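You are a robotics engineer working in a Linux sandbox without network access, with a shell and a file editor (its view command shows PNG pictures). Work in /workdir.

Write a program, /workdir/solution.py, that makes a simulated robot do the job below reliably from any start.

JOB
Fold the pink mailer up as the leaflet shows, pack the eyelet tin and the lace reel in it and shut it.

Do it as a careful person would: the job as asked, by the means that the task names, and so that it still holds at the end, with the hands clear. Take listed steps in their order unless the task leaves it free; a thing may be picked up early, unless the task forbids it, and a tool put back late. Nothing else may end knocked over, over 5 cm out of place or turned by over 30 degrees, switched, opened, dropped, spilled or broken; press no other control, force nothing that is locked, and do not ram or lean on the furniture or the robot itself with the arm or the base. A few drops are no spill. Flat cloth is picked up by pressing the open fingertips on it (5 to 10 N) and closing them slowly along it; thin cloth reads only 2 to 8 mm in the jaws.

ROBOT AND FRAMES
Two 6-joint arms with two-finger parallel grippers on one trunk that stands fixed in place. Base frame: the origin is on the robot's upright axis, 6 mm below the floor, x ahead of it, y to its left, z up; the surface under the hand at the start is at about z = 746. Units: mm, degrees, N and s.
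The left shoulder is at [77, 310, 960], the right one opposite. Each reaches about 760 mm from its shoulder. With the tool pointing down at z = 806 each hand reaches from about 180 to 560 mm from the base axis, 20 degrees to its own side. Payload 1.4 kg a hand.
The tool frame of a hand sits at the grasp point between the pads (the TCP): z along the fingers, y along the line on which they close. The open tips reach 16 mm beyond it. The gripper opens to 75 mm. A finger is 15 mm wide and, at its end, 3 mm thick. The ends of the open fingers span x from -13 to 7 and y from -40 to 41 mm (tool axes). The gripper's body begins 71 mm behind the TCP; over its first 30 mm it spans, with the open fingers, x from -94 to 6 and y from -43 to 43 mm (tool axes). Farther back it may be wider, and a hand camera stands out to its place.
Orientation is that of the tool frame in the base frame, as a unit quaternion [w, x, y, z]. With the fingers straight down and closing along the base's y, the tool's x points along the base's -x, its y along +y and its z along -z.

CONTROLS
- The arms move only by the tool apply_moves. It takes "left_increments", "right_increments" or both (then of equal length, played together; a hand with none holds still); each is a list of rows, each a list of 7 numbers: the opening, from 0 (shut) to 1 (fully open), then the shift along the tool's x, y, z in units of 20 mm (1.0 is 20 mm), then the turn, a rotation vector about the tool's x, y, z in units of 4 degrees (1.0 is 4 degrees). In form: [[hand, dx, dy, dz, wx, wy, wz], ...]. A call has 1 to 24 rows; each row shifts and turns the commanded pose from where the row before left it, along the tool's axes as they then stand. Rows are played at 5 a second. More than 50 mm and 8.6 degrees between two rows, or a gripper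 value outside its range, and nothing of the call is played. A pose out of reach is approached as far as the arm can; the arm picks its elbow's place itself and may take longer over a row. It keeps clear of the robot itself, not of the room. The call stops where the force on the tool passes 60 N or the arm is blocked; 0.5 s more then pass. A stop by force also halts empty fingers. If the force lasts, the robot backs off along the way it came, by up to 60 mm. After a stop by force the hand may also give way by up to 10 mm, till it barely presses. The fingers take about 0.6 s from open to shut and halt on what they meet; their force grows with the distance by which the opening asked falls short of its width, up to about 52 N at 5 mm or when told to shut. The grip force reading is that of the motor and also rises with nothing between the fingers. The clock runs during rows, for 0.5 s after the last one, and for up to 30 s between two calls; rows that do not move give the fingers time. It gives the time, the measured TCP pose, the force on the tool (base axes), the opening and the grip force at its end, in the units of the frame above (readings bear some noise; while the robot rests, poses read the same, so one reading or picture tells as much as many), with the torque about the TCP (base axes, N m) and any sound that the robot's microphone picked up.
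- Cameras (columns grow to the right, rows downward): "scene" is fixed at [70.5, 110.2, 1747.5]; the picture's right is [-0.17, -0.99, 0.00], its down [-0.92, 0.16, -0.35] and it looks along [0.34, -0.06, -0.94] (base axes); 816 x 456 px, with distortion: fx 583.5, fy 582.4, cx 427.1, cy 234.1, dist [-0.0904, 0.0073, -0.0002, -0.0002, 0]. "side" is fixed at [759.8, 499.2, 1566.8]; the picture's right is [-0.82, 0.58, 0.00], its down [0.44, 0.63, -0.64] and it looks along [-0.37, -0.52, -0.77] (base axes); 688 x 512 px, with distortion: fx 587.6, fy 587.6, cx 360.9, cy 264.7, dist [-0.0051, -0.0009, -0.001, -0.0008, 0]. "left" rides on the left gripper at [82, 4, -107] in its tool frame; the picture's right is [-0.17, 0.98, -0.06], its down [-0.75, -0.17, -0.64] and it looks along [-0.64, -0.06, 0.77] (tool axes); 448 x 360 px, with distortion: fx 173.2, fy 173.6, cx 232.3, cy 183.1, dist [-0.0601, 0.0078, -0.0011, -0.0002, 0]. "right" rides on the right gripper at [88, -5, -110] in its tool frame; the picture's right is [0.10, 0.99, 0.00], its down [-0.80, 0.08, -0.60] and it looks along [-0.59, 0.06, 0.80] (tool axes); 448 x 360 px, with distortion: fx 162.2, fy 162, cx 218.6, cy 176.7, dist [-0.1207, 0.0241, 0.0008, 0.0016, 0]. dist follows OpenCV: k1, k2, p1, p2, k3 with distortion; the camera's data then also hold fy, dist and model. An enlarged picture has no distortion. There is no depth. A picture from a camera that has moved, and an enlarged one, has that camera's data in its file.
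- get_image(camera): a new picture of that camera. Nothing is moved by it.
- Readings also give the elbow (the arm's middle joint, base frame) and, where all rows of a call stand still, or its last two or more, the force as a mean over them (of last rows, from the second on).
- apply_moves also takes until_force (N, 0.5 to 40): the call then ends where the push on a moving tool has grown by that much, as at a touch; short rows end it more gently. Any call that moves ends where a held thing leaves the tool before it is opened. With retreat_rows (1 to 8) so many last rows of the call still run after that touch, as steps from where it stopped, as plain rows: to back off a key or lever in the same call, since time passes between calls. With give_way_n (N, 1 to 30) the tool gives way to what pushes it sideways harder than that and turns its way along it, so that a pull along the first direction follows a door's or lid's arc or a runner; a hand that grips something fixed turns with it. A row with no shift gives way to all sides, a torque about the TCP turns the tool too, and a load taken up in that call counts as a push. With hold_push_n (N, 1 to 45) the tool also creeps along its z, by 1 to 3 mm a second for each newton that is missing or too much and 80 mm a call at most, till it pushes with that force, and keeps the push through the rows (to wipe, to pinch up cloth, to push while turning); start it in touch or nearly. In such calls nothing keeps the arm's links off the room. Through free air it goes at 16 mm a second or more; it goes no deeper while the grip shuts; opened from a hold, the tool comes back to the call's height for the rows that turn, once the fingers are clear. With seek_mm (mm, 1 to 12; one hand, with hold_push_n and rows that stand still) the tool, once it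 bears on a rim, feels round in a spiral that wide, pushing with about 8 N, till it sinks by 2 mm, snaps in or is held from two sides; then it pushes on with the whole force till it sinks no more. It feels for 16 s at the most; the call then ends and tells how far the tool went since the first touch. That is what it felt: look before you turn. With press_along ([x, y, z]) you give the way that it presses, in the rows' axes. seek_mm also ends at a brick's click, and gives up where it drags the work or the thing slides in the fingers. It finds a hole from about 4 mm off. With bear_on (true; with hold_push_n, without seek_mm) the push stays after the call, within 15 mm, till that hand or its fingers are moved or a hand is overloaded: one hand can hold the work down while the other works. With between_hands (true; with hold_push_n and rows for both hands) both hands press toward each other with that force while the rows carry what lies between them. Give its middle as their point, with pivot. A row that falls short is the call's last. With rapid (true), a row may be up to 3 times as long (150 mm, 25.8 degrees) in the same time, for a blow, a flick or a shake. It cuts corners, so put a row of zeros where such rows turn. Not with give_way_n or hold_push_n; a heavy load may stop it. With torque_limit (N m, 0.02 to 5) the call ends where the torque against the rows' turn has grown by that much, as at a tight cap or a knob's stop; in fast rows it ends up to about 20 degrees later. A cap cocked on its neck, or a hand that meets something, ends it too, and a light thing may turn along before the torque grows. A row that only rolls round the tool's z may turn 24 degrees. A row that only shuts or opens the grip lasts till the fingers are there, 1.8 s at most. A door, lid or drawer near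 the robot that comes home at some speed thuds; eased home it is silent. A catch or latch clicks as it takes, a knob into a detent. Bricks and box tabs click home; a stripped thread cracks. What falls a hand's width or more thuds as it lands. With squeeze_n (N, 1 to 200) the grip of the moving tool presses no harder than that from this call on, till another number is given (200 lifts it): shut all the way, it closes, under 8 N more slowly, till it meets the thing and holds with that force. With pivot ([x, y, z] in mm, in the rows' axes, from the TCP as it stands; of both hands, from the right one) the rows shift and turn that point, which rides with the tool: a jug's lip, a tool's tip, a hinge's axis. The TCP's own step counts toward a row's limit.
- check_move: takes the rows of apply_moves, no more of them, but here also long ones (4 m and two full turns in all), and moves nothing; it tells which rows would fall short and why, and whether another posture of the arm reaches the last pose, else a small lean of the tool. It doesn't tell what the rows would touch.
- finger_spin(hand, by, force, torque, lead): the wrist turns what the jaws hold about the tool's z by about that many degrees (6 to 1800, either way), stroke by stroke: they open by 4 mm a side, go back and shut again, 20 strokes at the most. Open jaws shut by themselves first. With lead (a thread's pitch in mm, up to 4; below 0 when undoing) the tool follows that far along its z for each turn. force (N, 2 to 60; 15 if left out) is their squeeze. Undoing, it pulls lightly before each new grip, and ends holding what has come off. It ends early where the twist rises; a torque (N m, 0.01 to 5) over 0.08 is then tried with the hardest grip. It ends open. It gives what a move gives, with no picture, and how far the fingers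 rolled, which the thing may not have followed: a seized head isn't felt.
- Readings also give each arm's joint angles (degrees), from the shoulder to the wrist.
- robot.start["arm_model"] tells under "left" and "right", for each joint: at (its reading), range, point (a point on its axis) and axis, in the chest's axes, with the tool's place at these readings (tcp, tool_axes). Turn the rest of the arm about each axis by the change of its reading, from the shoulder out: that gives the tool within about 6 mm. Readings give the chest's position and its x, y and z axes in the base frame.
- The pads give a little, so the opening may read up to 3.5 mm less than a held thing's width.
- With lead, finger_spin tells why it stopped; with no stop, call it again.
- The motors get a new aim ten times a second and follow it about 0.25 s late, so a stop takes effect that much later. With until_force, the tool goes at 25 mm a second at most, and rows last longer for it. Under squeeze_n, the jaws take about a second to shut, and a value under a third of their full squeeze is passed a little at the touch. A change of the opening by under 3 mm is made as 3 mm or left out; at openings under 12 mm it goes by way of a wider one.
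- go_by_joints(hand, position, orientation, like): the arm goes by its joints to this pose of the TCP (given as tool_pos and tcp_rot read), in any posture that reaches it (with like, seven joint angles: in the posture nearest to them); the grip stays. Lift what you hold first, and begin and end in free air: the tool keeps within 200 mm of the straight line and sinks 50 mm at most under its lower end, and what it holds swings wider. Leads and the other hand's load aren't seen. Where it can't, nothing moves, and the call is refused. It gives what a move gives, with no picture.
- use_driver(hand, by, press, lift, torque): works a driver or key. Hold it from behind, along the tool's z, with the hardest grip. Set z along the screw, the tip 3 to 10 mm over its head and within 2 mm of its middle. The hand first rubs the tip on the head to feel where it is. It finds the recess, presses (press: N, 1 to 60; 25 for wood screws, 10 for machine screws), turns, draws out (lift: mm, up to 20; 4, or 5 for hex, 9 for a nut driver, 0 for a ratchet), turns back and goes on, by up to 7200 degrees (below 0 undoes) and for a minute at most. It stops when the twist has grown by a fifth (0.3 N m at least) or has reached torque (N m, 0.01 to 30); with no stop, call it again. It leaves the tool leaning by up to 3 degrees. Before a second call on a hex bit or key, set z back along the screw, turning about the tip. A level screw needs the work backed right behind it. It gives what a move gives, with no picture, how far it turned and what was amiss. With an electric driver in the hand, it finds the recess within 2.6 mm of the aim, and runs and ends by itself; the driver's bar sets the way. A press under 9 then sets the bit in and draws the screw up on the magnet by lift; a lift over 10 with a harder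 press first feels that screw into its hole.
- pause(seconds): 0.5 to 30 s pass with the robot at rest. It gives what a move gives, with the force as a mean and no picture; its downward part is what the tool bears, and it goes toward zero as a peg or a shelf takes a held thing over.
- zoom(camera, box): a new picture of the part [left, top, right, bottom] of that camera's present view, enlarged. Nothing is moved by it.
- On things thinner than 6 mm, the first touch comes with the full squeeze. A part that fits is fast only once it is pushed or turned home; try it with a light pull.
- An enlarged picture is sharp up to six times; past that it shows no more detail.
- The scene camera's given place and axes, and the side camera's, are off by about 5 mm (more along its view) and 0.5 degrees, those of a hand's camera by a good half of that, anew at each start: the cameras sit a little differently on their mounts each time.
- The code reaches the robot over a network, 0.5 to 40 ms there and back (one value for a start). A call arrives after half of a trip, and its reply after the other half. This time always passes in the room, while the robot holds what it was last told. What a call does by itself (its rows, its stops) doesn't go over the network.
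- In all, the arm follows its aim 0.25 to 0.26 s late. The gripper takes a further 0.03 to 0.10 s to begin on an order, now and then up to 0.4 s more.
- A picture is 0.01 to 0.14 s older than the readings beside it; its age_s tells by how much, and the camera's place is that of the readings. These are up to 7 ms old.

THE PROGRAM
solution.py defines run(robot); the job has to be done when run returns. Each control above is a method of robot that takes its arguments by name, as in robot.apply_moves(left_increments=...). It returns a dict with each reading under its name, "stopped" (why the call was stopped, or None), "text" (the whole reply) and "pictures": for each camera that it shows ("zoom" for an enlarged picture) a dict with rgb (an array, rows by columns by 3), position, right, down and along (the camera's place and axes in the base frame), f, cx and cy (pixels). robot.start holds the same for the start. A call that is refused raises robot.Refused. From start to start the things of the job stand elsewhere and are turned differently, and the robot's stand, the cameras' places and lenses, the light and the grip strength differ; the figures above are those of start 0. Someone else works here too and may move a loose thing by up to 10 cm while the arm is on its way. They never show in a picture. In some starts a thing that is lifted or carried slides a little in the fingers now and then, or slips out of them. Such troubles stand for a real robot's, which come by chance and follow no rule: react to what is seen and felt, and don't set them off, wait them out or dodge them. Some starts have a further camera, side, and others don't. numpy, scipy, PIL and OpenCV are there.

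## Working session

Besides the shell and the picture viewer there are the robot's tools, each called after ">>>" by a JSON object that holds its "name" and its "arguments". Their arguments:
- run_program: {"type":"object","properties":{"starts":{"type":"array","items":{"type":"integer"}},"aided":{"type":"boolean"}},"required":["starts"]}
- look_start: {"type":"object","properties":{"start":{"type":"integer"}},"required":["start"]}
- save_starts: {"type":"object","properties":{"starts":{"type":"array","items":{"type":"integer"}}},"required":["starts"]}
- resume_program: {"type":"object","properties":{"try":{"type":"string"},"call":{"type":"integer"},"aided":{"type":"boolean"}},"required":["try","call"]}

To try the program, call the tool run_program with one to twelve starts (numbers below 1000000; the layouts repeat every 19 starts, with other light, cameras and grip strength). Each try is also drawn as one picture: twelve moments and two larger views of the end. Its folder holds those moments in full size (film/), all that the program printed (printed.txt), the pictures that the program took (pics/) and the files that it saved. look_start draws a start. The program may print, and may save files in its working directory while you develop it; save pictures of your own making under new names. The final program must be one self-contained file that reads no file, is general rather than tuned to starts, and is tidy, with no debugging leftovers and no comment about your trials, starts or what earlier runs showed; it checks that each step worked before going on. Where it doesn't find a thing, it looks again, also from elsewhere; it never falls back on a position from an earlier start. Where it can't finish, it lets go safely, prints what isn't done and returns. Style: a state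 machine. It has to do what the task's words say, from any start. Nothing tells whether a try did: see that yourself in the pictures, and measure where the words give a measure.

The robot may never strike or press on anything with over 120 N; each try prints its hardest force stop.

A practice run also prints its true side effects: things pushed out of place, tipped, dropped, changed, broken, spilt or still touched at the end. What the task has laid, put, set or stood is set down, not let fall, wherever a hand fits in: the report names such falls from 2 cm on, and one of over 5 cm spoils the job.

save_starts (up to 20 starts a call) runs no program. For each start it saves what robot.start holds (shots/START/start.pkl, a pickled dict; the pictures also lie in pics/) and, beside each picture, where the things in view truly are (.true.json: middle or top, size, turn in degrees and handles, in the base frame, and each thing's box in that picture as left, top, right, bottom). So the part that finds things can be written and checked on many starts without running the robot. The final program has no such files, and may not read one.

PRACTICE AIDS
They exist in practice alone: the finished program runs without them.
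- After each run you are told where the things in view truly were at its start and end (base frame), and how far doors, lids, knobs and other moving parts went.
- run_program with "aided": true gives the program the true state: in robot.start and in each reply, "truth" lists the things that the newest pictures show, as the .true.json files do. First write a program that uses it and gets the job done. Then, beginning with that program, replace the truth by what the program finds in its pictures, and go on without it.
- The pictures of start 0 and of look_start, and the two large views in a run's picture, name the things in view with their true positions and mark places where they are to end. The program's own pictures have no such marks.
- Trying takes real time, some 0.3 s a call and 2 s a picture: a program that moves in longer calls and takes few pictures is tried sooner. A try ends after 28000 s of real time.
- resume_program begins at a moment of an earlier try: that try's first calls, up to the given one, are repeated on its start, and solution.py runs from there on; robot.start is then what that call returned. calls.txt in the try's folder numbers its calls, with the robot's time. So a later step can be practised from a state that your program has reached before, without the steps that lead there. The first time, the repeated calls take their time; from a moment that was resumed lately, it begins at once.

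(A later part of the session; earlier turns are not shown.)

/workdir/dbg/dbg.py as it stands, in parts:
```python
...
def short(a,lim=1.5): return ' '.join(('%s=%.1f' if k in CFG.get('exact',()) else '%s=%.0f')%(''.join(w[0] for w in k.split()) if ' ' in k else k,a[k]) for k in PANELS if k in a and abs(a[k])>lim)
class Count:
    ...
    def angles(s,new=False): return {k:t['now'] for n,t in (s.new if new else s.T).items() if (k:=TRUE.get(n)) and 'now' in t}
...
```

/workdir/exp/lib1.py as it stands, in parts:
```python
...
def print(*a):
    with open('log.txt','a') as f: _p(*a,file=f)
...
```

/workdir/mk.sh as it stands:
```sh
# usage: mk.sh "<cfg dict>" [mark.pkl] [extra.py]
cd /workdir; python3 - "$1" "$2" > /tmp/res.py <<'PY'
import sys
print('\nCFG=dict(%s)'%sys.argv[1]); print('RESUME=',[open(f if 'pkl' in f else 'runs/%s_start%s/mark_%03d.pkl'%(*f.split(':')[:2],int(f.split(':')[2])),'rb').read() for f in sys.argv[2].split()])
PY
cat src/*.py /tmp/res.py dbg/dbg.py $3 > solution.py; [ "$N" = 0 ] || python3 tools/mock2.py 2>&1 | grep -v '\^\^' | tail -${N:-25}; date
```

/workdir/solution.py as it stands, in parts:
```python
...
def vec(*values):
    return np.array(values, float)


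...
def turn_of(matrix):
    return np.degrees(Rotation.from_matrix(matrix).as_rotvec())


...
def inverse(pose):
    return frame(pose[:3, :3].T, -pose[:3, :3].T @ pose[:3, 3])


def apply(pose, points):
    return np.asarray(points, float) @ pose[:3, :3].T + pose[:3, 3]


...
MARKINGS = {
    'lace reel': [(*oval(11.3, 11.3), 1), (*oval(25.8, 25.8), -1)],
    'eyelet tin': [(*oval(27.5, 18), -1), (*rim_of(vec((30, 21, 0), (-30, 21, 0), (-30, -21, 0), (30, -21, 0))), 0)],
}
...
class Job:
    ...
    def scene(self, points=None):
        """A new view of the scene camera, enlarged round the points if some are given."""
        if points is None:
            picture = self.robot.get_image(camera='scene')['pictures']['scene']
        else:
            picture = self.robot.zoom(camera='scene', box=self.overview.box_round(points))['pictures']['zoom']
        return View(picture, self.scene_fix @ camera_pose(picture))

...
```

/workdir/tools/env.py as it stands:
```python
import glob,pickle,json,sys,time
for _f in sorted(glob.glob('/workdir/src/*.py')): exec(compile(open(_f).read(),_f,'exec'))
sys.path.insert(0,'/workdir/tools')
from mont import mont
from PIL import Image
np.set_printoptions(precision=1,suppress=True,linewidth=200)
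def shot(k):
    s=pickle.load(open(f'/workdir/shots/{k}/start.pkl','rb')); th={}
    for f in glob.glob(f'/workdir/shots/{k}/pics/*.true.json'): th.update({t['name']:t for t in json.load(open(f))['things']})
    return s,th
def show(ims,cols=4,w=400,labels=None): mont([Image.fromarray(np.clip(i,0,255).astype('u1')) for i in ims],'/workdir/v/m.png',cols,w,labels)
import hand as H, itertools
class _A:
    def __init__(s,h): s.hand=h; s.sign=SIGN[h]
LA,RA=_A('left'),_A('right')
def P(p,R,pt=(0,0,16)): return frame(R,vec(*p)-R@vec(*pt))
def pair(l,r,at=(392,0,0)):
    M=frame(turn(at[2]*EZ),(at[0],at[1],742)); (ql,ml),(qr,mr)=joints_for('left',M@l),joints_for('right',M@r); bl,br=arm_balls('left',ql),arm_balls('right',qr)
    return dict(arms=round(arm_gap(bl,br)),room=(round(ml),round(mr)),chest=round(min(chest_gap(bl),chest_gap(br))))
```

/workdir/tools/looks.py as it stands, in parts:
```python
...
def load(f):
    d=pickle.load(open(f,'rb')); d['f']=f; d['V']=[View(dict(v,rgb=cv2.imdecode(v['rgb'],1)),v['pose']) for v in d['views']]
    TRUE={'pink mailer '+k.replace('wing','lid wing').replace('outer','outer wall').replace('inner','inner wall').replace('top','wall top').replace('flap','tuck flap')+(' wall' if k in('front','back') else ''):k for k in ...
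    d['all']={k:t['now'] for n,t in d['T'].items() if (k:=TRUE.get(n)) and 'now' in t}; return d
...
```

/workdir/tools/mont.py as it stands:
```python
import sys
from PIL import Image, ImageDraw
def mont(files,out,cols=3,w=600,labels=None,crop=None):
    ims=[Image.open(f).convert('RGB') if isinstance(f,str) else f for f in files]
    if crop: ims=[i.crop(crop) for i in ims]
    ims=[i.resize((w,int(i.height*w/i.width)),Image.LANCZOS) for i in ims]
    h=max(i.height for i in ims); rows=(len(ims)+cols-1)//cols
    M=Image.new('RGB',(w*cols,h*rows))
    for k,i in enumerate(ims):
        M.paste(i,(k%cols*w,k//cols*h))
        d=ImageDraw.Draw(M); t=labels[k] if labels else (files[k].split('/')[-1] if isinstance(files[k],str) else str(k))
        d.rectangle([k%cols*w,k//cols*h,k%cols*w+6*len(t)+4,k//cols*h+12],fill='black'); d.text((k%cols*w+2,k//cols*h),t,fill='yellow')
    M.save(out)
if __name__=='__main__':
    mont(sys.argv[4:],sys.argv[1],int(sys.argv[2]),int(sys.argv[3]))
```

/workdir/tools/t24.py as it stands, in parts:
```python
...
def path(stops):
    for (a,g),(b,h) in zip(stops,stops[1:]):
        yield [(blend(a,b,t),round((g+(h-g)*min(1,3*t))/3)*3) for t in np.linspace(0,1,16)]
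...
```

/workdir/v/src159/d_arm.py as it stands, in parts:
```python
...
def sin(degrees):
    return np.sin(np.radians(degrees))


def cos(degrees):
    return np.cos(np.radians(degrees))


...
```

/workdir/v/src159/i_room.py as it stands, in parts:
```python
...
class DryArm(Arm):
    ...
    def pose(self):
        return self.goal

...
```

View /workdir/v/m.png

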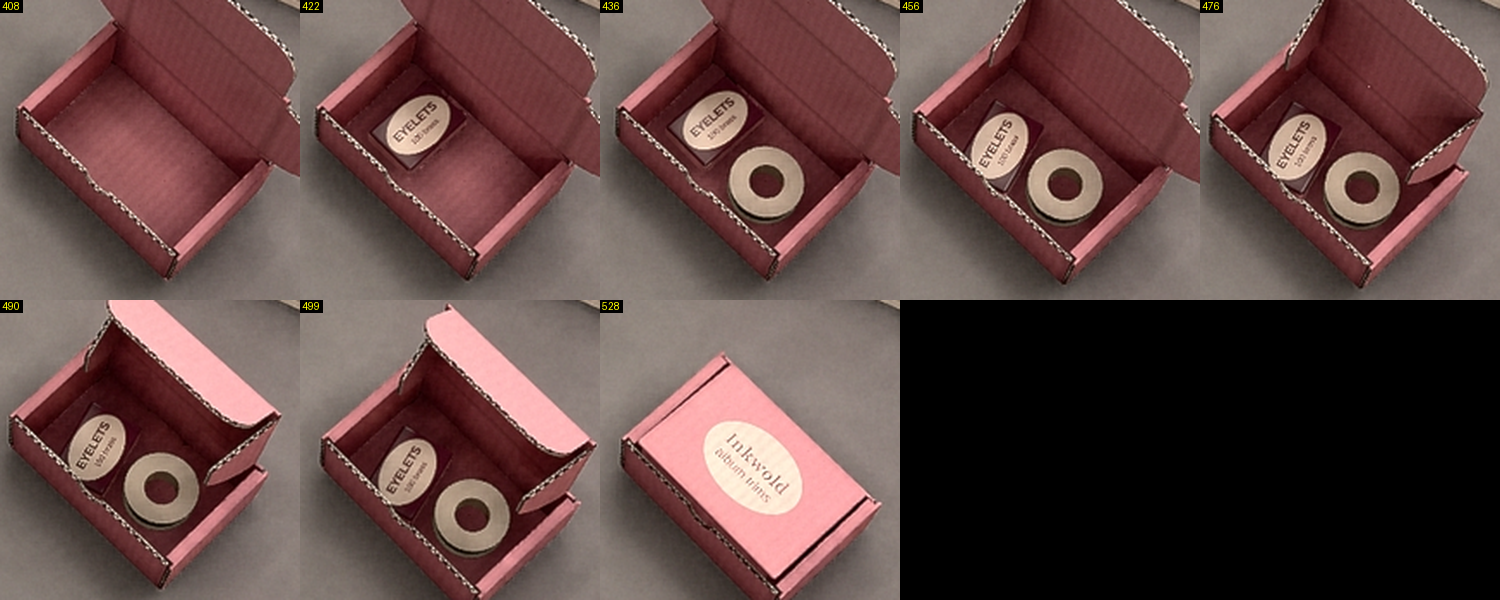

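```bash
cd /workdir; ls runs/159_start324; grep -n "" runs/159_start324/calls.txt | sed -n 385,420p | cut -c1-260; cat x/t389.py
```

```text
calls.txt
film
film.png
pics
printed.txt
solution.py
385:385 829.5 s apply_moves
386:386 829.5 s zoom
387:387 829.5 s get_image
388:388 829.5 s get_image
389:389 836.7 s apply_moves
390:390 841.5 s apply_moves
391:391 846.0 s apply_moves
392:392 847.7 s apply_moves
393:393 848.9 s apply_moves
394:394 849.8 s apply_moves
395:395 850.5 s apply_moves
396:396 851.5 s apply_moves
397:397 852.4 s apply_moves
398:398 853.5 s apply_moves
399:399 854.9 s apply_moves
400:400 857.4 s apply_moves
401:401 863.9 s pause
402:402 869.3 s apply_moves
403:403 870.2 s apply_moves
404:404 875.0 s apply_moves
405:405 875.0 s zoom
406:406 875.0 s get_image
407:407 875.0 s get_image
408:408 882.5 s apply_moves
409:409 887.0 s apply_moves
410:410 892.0 s apply_moves
411:411 893.7 s apply_moves
412:412 894.8 s apply_moves
413:413 895.8 s apply_moves
414:414 896.5 s apply_moves
415:415 897.4 s apply_moves
416:416 898.6 s apply_moves
417:417 899.7 s apply_moves
418:418 900.8 s apply_moves
419:419 903.4 s apply_moves
420:420 909.9 s pause

class Mute:
    def __init__(s,R): s.R=R; s.trace=()
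    def apply_moves(s,**k): return dict(s.R.start,text='',stopped=None)
_lead=lead
def lead(job,*a):
    R=job.robot
    if job.body.robot is not R:
        job.body.robot=R; R.trace=('side','left'); print('start',job.left.place(),job.right.place(),job.right.lag()); peek(job,('side','left','right','scene'))
        job.scene(apply(job.mailer,vec(0,50,60)+100*np.array([(1,0,0),(-1,0,0),(0,1,0),(0,-1,0)])))
    _lead(job,*a)
def run(robot):
    global JOB
    R=Count(robot); T0=dict(R.T)
    job=restore(pickle.loads(RESUME[0]),R); JOB=job; R.T.update(T0); job.failures=0
    job.body.robot=Mute(R)
    _perform(job,'shut the lid',tuck_flap,['lid','flap'])
```

```bash
cd /workdir && cat tools/intray2.py; cat > tools/slides.py <<'E'
import re,os,sys,pickle,glob,numpy as np,collections
from collections import Counter
exec(open('/workdir/tools/env.py').read())
S=collections.defaultdict(list)
for d in sys.argv[1:]:
    if not os.path.exists(d+'/log.txt'): continue
    marks=re.findall(r'MARK (\d+) (.*) t=',open(d+'/log.txt').read()); last=None
    for n,name in marks:
        M=pickle.load(open(f'{d}/mark_{int(n):03d}.pkl','rb'))
        if len(M['job']['packed'])<2 or 'pink mailer' not in M['R']['T']: continue
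        T=M['R']['T']; m=T['pink mailer']; a=np.radians(m['yaw']+90); P=[]
        for k in ('eyelet tin','lace reel'):
            v=np.array(T[k]['centre'])-m['centre']; P.append((v[0]*np.cos(a)+v[1]*np.sin(a),-v[0]*np.sin(a)+v[1]*np.cos(a)))
        P=np.array(P)
        if last: 
            D=P-last[1]; S[last[0]].append(abs(D).max())
            if abs(D).max()>4.5: print(d[5:],last[0],D.round().tolist(),'->',P.round().tolist())
        last=name,P
for k,v in S.items(): print(k,len(v),'median %.1f p90 %.1f max %.1f'%(np.median(v),np.percentile(v,90),max(v)))
E
python3 tools/slides.py runs/158_* runs/149_* runs/141_* runs/12[78]_* runs/145_* runs/151_*
```

```text
exec(open('/workdir/tools/env.py').read())
def pic(f): d=json.load(open(f[:-3]+'json')); d['rgb']=np.array(Image.open(f).convert('RGB')); return d
d=sys.argv[1]; P_='/workdir/runs/%s/pics/'%d
p=pic(sorted(glob.glob(P_+'*scene.png'))[1]); ov=View(p,camera_pose(p))
rough,_=find_flat_blank(ov,vec(400,0),TABLE_HEIGHT)
zs=sorted(glob.glob(P_+'*zoom.png')); p=pic(zs[0]); v=View(p,camera_pose(p)); told,v.pose=v.pose,inverse(rough)@v.pose; sight_flat_blank(v,(16,8,5,3,2)); seen=told@inverse(v.pose)
blank=frame(turn(turn_of(seen[:3,:3])*EZ),seen[:3,3]); fix=blank@inverse(seen); ov.pose=fix@ov.pose; tb=Table(ov,blank); tb.clutter[:]=0
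ang={k:90. for k in PANELS}; ang.update({'base':0,'lid':0,'flap':0,'left wing':0,'right wing':0,'back':86})
pose=frame(origin=(390,-30,blank[2,3]))
for f in zs[int(sys.argv[2]):int(sys.argv[3])]:
    p=pic(f); v=View(p,fix@camera_pose(p)); ev=[Evidence(v,pose[:3,3],True)]
    pose,ang=fit_mailer(ev,pose,[ang],['flap','left wing','right wing','lid'])
    s=''
    for k in MARKINGS:
        t=find_thing(v,tb,k,pose[:3,3],95); s+=' %s %.2f %s'%(k[-4:],t.match,apply(inverse(pose),t.place)[:2])
    print(f[-12:-9],pose[:2,3],'%.0f'%turn_of(pose[:3,:3])[2],[round(ang[k]) for k in ('back','lid','flap','left wing','right wing')],s)
158_start314 fold the left wing [[-0.0, 1.0], [6.0, 1.0]] -> [[2.0, 29.0], [7.0, -28.0]]
158_start315 fold the right wing [[-5.0, 0.0], [-3.0, 1.0]] -> [[-0.0, -33.0], [4.0, 27.0]]
149_start274 fold the left wing [[-6.0, 1.0], [-6.0, 0.0]] -> [[-2.0, 28.0], [-2.0, -27.0]]
149_start274 fold the right wing [[-4.0, 0.0], [-6.0, 2.0]] -> [[-6.0, 29.0], [-8.0, -25.0]]
149_start290 fold the right wing [[-5.0, -1.0], [-6.0, -1.0]] -> [[-7.0, 26.0], [-6.0, -29.0]]
141_start252 fold the right wing [[-5.0, 1.0], [-7.0, 1.0]] -> [[-3.0, 30.0], [-4.0, -25.0]]
141_start254 shift the mailer [[5.0, 0.0], [4.0, 0.0]] -> [[9.0, 30.0], [6.0, -27.0]]
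141_start255 fold the left wing [[-5.0, -1.0], [-2.0, -1.0]] -> [[-1.0, 26.0], [-3.0, -31.0]]
141_start259 fold the left wing [[-5.0, -1.0], [-3.0, 0.0]] -> [[-2.0, 31.0], [2.0, -27.0]]
141_start259 fold the right wing [[-5.0, 2.0], [-3.0, 1.0]] -> [[-8.0, 33.0], [-2.0, -26.0]]
127_start193 fold the left wing [[-5.0, -1.0], [-2.0, -1.0]] -> [[1.0, 30.0], [2.0, -28.0]]
127_start199 fold the right wing [[-5.0, 1.0], [-0.0, 2.0]] -> [[-5.0, -28.0], [-1.0, 31.0]]
127_start199 shift the mailer [[1.0, -2.0], [5.0, -1.0]] -> [[-4.0, -30.0], [4.0, 30.0]]
127_start200 shift the mailer [[0.0, 10.0], [-0.0, 7.0]] -> [[4.0, 34.0], [6.0, -21.0]]
127_start200 shift the mailer [[3.0, 0.0], [4.0, -5.0]] -> [[7.0, 34.0], [10.0, -26.0]]
127_start201 shift the mailer [[0.0, -5.0], [10.0, -8.0]] -> [[1.0, -32.0], [13.0, 22.0]]
127_start202 fold the left wing [[-11.0, -2.0], [-6.0, -2.0]] -> [[-8.0, 32.0], [-4.0, -27.0]]
127_start202 fold the right wing [[18.0, -4.0], [-8.0, 1.0]] -> [[10.0, 28.0], [-12.0, -26.0]]
127_start203 shift the mailer [[1.0, -4.0], [5.0, -4.0]] -> [[3.0, -36.0], [5.0, 23.0]]
128_start217 shift the mailer [[1.0, -1.0], [6.0, 1.0]] -> [[-3.0, -31.0], [4.0, 29.0]]
128_start219 fold the left wing [[9.0, 2.0], [3.0, 1.0]] -> [[10.0, 31.0], [6.0, -25.0]]
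128_start224 fold the left wing [[-5.0, -0.0], [-2.0, -1.0]] -> [[-6.0, 27.0], [-2.0, -28.0]]
145_start260 shut the lid [[4.0, -3.0], [22.0, -13.0]] -> [[7.0, -34.0], [21.0, 16.0]]
151_start302 fold the left wing [[-8.0, -2.0], [-6.0, -2.0]] -> [[-5.0, 32.0], [-2.0, -29.0]]
fold the left wing 56 median 1.4 p90 5.2 max 10.6
fold the right wing 57 median 1.4 p90 4.7 max 18.5
crease the tuck flap 56 median 1.0 p90 1.1 max 1.6
shift the mailer 52 median 1.7 p90 4.8 max 10.1
shut the lid 56 median 1.0 p90 1.5 max 22.0
press the lid home 32 median 0.0 p90 1.0 max 1.1
make the lid stay down 4 median 1.0 p90 1.0 max 1.0
stand the lid up 2 median 0.3 p90 0.5 max 0.5
```

```bash
cd /workdir && grep "MARK.*wing" runs/127_start202/log.txt runs/149_start274/log.txt runs/151_start302/log.txt; cat > x/slide.py <<'E'

_peek=peek
def peek(job,cams=('left','right'),tag=''):
    R=job.robot; R.new={}
    job.scene(apply(job.mailer,vec(20,0,50)+130*np.array([(1,0,0),(-1,0,0),(0,1,0),(0,-1,0)])))
    m=R.T['pink mailer']; d=inverse(job.mailer)@R.pose(); s=''
    for k in MARKINGS:
        p=inverse(R.pose())@R.pose(k); s+=' %s(%.0f,%.0f,%.0f)%s'%(k[-4],*p[:3,3],'' if k in R.new else '?')
    A=R.angles(True)
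    print(' ==',R.n,d[:3,3].round(),'%.0f'%turn_of(d[:3,:3])[2],'tilt',m['tilt'],s,short({k:A[k] for k in ('lid','left wing','right wing') if k in A}))
E
n=$(grep -m1 "MARK.*fold the left wing" runs/127_start202/log.txt | cut -d' ' -f2); N=0 sh mk.sh "trace=('wing',),cams=('side',),once=('right wing',),fresh=0" "127:202:$n" x/slide.py; sed -n '/^def slide_mailer/,/^def handles/p' src/i_room.py
```

```text
runs/127_start202/log.txt:MARK 350 fold the left wing t=767
runs/127_start202/log.txt:MARK 370 fold the right wing t=812
runs/149_start274/log.txt:MARK 448 fold the left wing t=908
runs/149_start274/log.txt:MARK 468 fold the right wing t=953
runs/151_start302/log.txt:MARK 421 fold the left wing t=842
runs/151_start302/log.txt:MARK 440 fold the right wing t=887
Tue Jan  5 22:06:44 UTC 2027
def slide_mailer(job, spot, hand, lean):
    """Slides the mailer over the table by its front wall or, with the hand leaning back, by a back ear."""
    arm = job.body.arms[hand]
    if lean is None:
        hold_front_wall(job, arm)
    else:
        take_back_ear(job, arm, lean)
    arm.by(4 * EZ, rows=2)
    held = inverse(job.mailer) @ arm.goal
    for pose in way_to(job, spot)[0]:
        job.set_mailer(pose)
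        arm.to(apply(held, arm.point), held[:3, :3], pace=8, swing=2)
    arm.by(-3 * EZ, rows=2)
    job.body.play()
    leave_pinch(arm)


def handles(job):
```

```bash
cd /workdir && cp solution.py v/debug_slide.py && cp v/solution_159.py solution.py && cmp solution.py v/solution_159.py && cat src/*.py | cmp - solution.py && wc solution.py && ls src x | head -80
```

```text
  2486  13921 112037 solution.py
src:
a_kin.py
b_card.py
c_see.py
c_tfit.py
c_utable.py
d_arm.py
e_cal.py
g_job.py
h_fold.py
i_room.py
j_lid.py
z_run.py

x:
body.py
chest.py
ear1.py
edge.py
endpeek.py
f1.py
f2.py
gap.py
hs.py
l1.py
land.py
lidx.py
noprep.py
peek240.py
reach.py
rel.py
slide.py
t302.py
t302b.py
t302c.py
t389.py
t389b.py
win.py
```

```bash
cd /workdir && cat src/j_lid.py
```

```text
# ---------------------------------------------------------------- shutting the lid

ON_FLAP = vec(241, 12, -CARD / 2)


def on_lid(job, panel, point, **angles):
    return apply(panel_poses({**job.angles, **angles})[panel], point)


def take_lid(job, arm, panel, hold, out):
    """Pinches the standing lid, or its flap, from above."""
    rotation = along(arm, out, job.angles['back'] + job.angles['lid'] + job.angles['flap'] - 90)
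    arm.to(on_lid(job, panel, (275, 130 * arm.sign, 0)), rotation, PINCH, 60, pace=40)
    arm.to(on_lid(job, panel, hold + (30, 22 * arm.sign, 0)))
    arm.to(on_lid(job, panel, hold), pace=15)
    job.body.play(squeeze_n=200)
    pinch(job.body, arm, None, 22)


def fold_wing(job, arm):
    """Folds a wing in. The one for which the packed things leave more room is folded so far that the tuck flap will
    stop against it: a flap that is bent farther loses the spring by which it holds the lid."""
    holder, s = job.other(arm), arm.sign
    edges = sorted(job.packed.values(), key=abs) or [0]
    gap = 10 if s * edges[0] > 0 else np.interp(abs(edges[-1]), (54, 58), (14, 16))
    take_lid(job, holder, 'lid', vec(197, 44 * holder.sign, 0), 38)
    job.angles['lid'] = 90 - job.angles['back']
    holder.to(on_lid(job, 'lid', (197, 44 * holder.sign, 0)), along(holder, 38), force=-3 * EZ, rows=3)
    sweep_flat(job, arm, on_lid(job, 'lid', (153, 67 * s, 0)), s * EY, -EX, 33, along(arm, 58), gap)
    job.stand_back(arm)
    job.body.play()
    leave_pinch(holder)
    job.angles[arm.hand + ' wing'] = 100


def hold_side_wall(job, arm):
    """Holds the tray down by the top of a side wall. The rear finger keeps farther out, clear of the wing's way."""
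    arm.to((-11, 110 * arm.sign, 95), turn(4 * arm.sign * EZ) @ along(arm, 70), CORNER, 54, pace=40)
    press_on_side_wall(job, arm, 17)


def leave_side_wall(arm):
    arm.to(rows=3)
    arm.by((0, 30 * arm.sign, 25))


def crease_flap(job):
    """Pinches the tuck flap from above and turns it forward while the lid stays upright."""
    body, arm, holder = job.body, job.right, job.left
    hold, upright = vec(240, -25, 0), 90 - job.angles['back']

    def take(lid, flap, **how):
        arm.to(on_lid(job, 'flap', hold, lid=upright + lid, flap=flap), along(arm, 30, lid + flap), **how)
        brace(holder, arm)

    hold_side_wall(job, holder)
    take_lid(job, arm, 'flap', hold, 30)
    for angle in np.linspace(job.angles['flap'], 88, 14):
        take(-angle / 11, angle, force=min(angle / 20, 1.2) * EX)
    body.play()
    body.pause(SETTING_TIME)
    for angle in (75, 65, 55, 50):
        take(0, angle)
    arm.to(grip=45, rows=3)
    arm.by(-60 * arm.goal[:3, 2] @ arm.work[:3, :3])
    arm.by(-70 * EY)
    body.play()
    leave_side_wall(holder)
    job.angles.update(lid=upright, flap=50)


def straddle(arm, lid, flap, slack=0, rear=False):
    """The move that puts one fingertip on the flap and the other, the rear one, behind the lid."""
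    poses = panel_poses({'back': 90, 'lid': lid, 'flap': flap})
    lean = max(lid - 45, -10)
    tip, normal, jaws = apply(poses['flap'], ON_FLAP), poses['lid'][:3, 2], vec(cos(lean), 0, sin(lean))
    grip = slack + (apply(poses['lid'], ON_FLAP) - tip) @ normal / (jaws @ normal)
    return dict(place=tip + rear * grip * jaws, rotation=along(arm, 35, lean),
                point=(6.5, (rear - 0.5) * arm.sign * grip, 16), grip=grip, pace=10)


def lid_axes(lid):
    """The ways from the finger on the flap toward the lid's hinge and onward round it."""
    return vec((sin(lid + 22), -cos(lid + 22)), (0, 0), (-cos(lid + 22), -sin(lid + 22)))


def tuck_flap(job):
    """Bends the flap in, takes the corner of lid and flap between the fingers, and leads the flap behind the front wall."""
    body, arm, holder = job.body, job.right, job.left
    hold_side_wall(job, holder)
    first = on_lid(job, 'flap', ON_FLAP)
    arm.to(first + (0, 150 * arm.sign, 40), along(arm, 35, -10), (6.5, -20 * arm.sign, 16), 40, pace=40)
    arm.to(first + (8, 0, 16))
    body.play(squeeze_n=200)
    bend = [(np.interp(share, (0, 0.45), (job.angles['lid'] + job.angles['back'] - 90, 35)),
             np.interp(share, (0, 0.45, 1), (job.angles['flap'], 80, 122)),
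             np.interp(share, (0, 0.7, 1), (3, 8, 3))) for share in np.linspace(0, 1, 19)]
    lead(job, arm, [straddle(arm, *step) for step in bend], [lid_axes(lid) for lid, *_ in bend], vec(3, 1.5))
    arm.to(**straddle(arm, 35, 122), force=arm.force @ arm.work[:3, :3], rows=4)
    angles = range(35, 69, 3)
    lead(job, arm, [straddle(arm, lid, 122, rear=True) for lid in angles], [lid_axes(lid) for lid in angles], vec(2.5, 2.2))
    shut_lid(job, arm, angles[-1])


def ease_off_lid(arm):
    """Queues lifting the fingers so slowly that the lid gains no swing."""
    arm.to(rows=5)
    arm.by(21 * EZ, pace=1)
    arm.by(90 * EZ)


def shut_lid(job, arm, start):
    """Takes the one finger off the flap and the holding hand out of the wing's way, and presses the lid shut."""
    holder, rear = job.other(arm), (6.5, arm.sign * arm.grip / 2, 16)
    spot = apply(inverse(job.mailer @ panel_poses({'back': 90, 'lid': start})['lid']) @ arm.goal, rear)

    def press(*steps):
        for lid, lean, grip in steps:
            arm.to(on_lid(job, 'lid', spot, back=90, lid=lid), along(arm, 35, lean), (6.5, arm.sign * grip / 2, 16), grip,
                   force=-(lid - 48) / 4 * EZ, rows=2)
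        job.body.play()

    holder.to(force=-12 * EZ, rows=6)
    press((start, 16, 57), (start, 8, 60), (71, 2, 66))
    leave_side_wall(holder)
    job.body.play()
    press((76, -2, 74), (83, -4, 74), (90, -6, 74))
    job.body.pause(SETTING_TIME)
    ease_off_lid(arm)
    job.angles.update(lid=91, flap=89)


def press_lid_home(job):
    arm = job.right
    arm.to((-20, 130 * arm.sign, 110), along(arm, 20), CORNER, 30, pace=40)
    arm.to((-20, 0, 85))
    arm.to((-20, 0, 62), force=-2 * EZ, pace=5)
    arm.to(force=-12 * EZ, rows=4)
    job.body.play()
    ease_off_lid(arm)
    job.angles['lid'] = 91


def open_lid(job):
    """Pushes the lid back up by the edge of its flap, where the flap has missed the tray."""
    arm, holder = job.right, job.left

    def edge(lid):
        return on_lid(job, 'flap', (260.5, 10, 0), lid=lid) - (4, 0, 12)

    hold_side_wall(job, holder)
    start = job.angles['lid']
    arm.to(edge(start) + (-20, 130 * arm.sign, 30), along(arm, 45), CORNER, 0, pace=40)
    arm.to(edge(start) - 14 * EX)
    job.body.play()
    for lid in np.linspace(start, -8, 14):
        arm.to(edge(lid), force=(2, 0, 1))
    job.body.play()
    job.body.pause(SETTING_TIME)
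    arm.to(edge(20))
    arm.by((-30, 130 * arm.sign, 0))
    job.body.play()
    leave_side_wall(holder)
    job.angles['lid'] = 10
```

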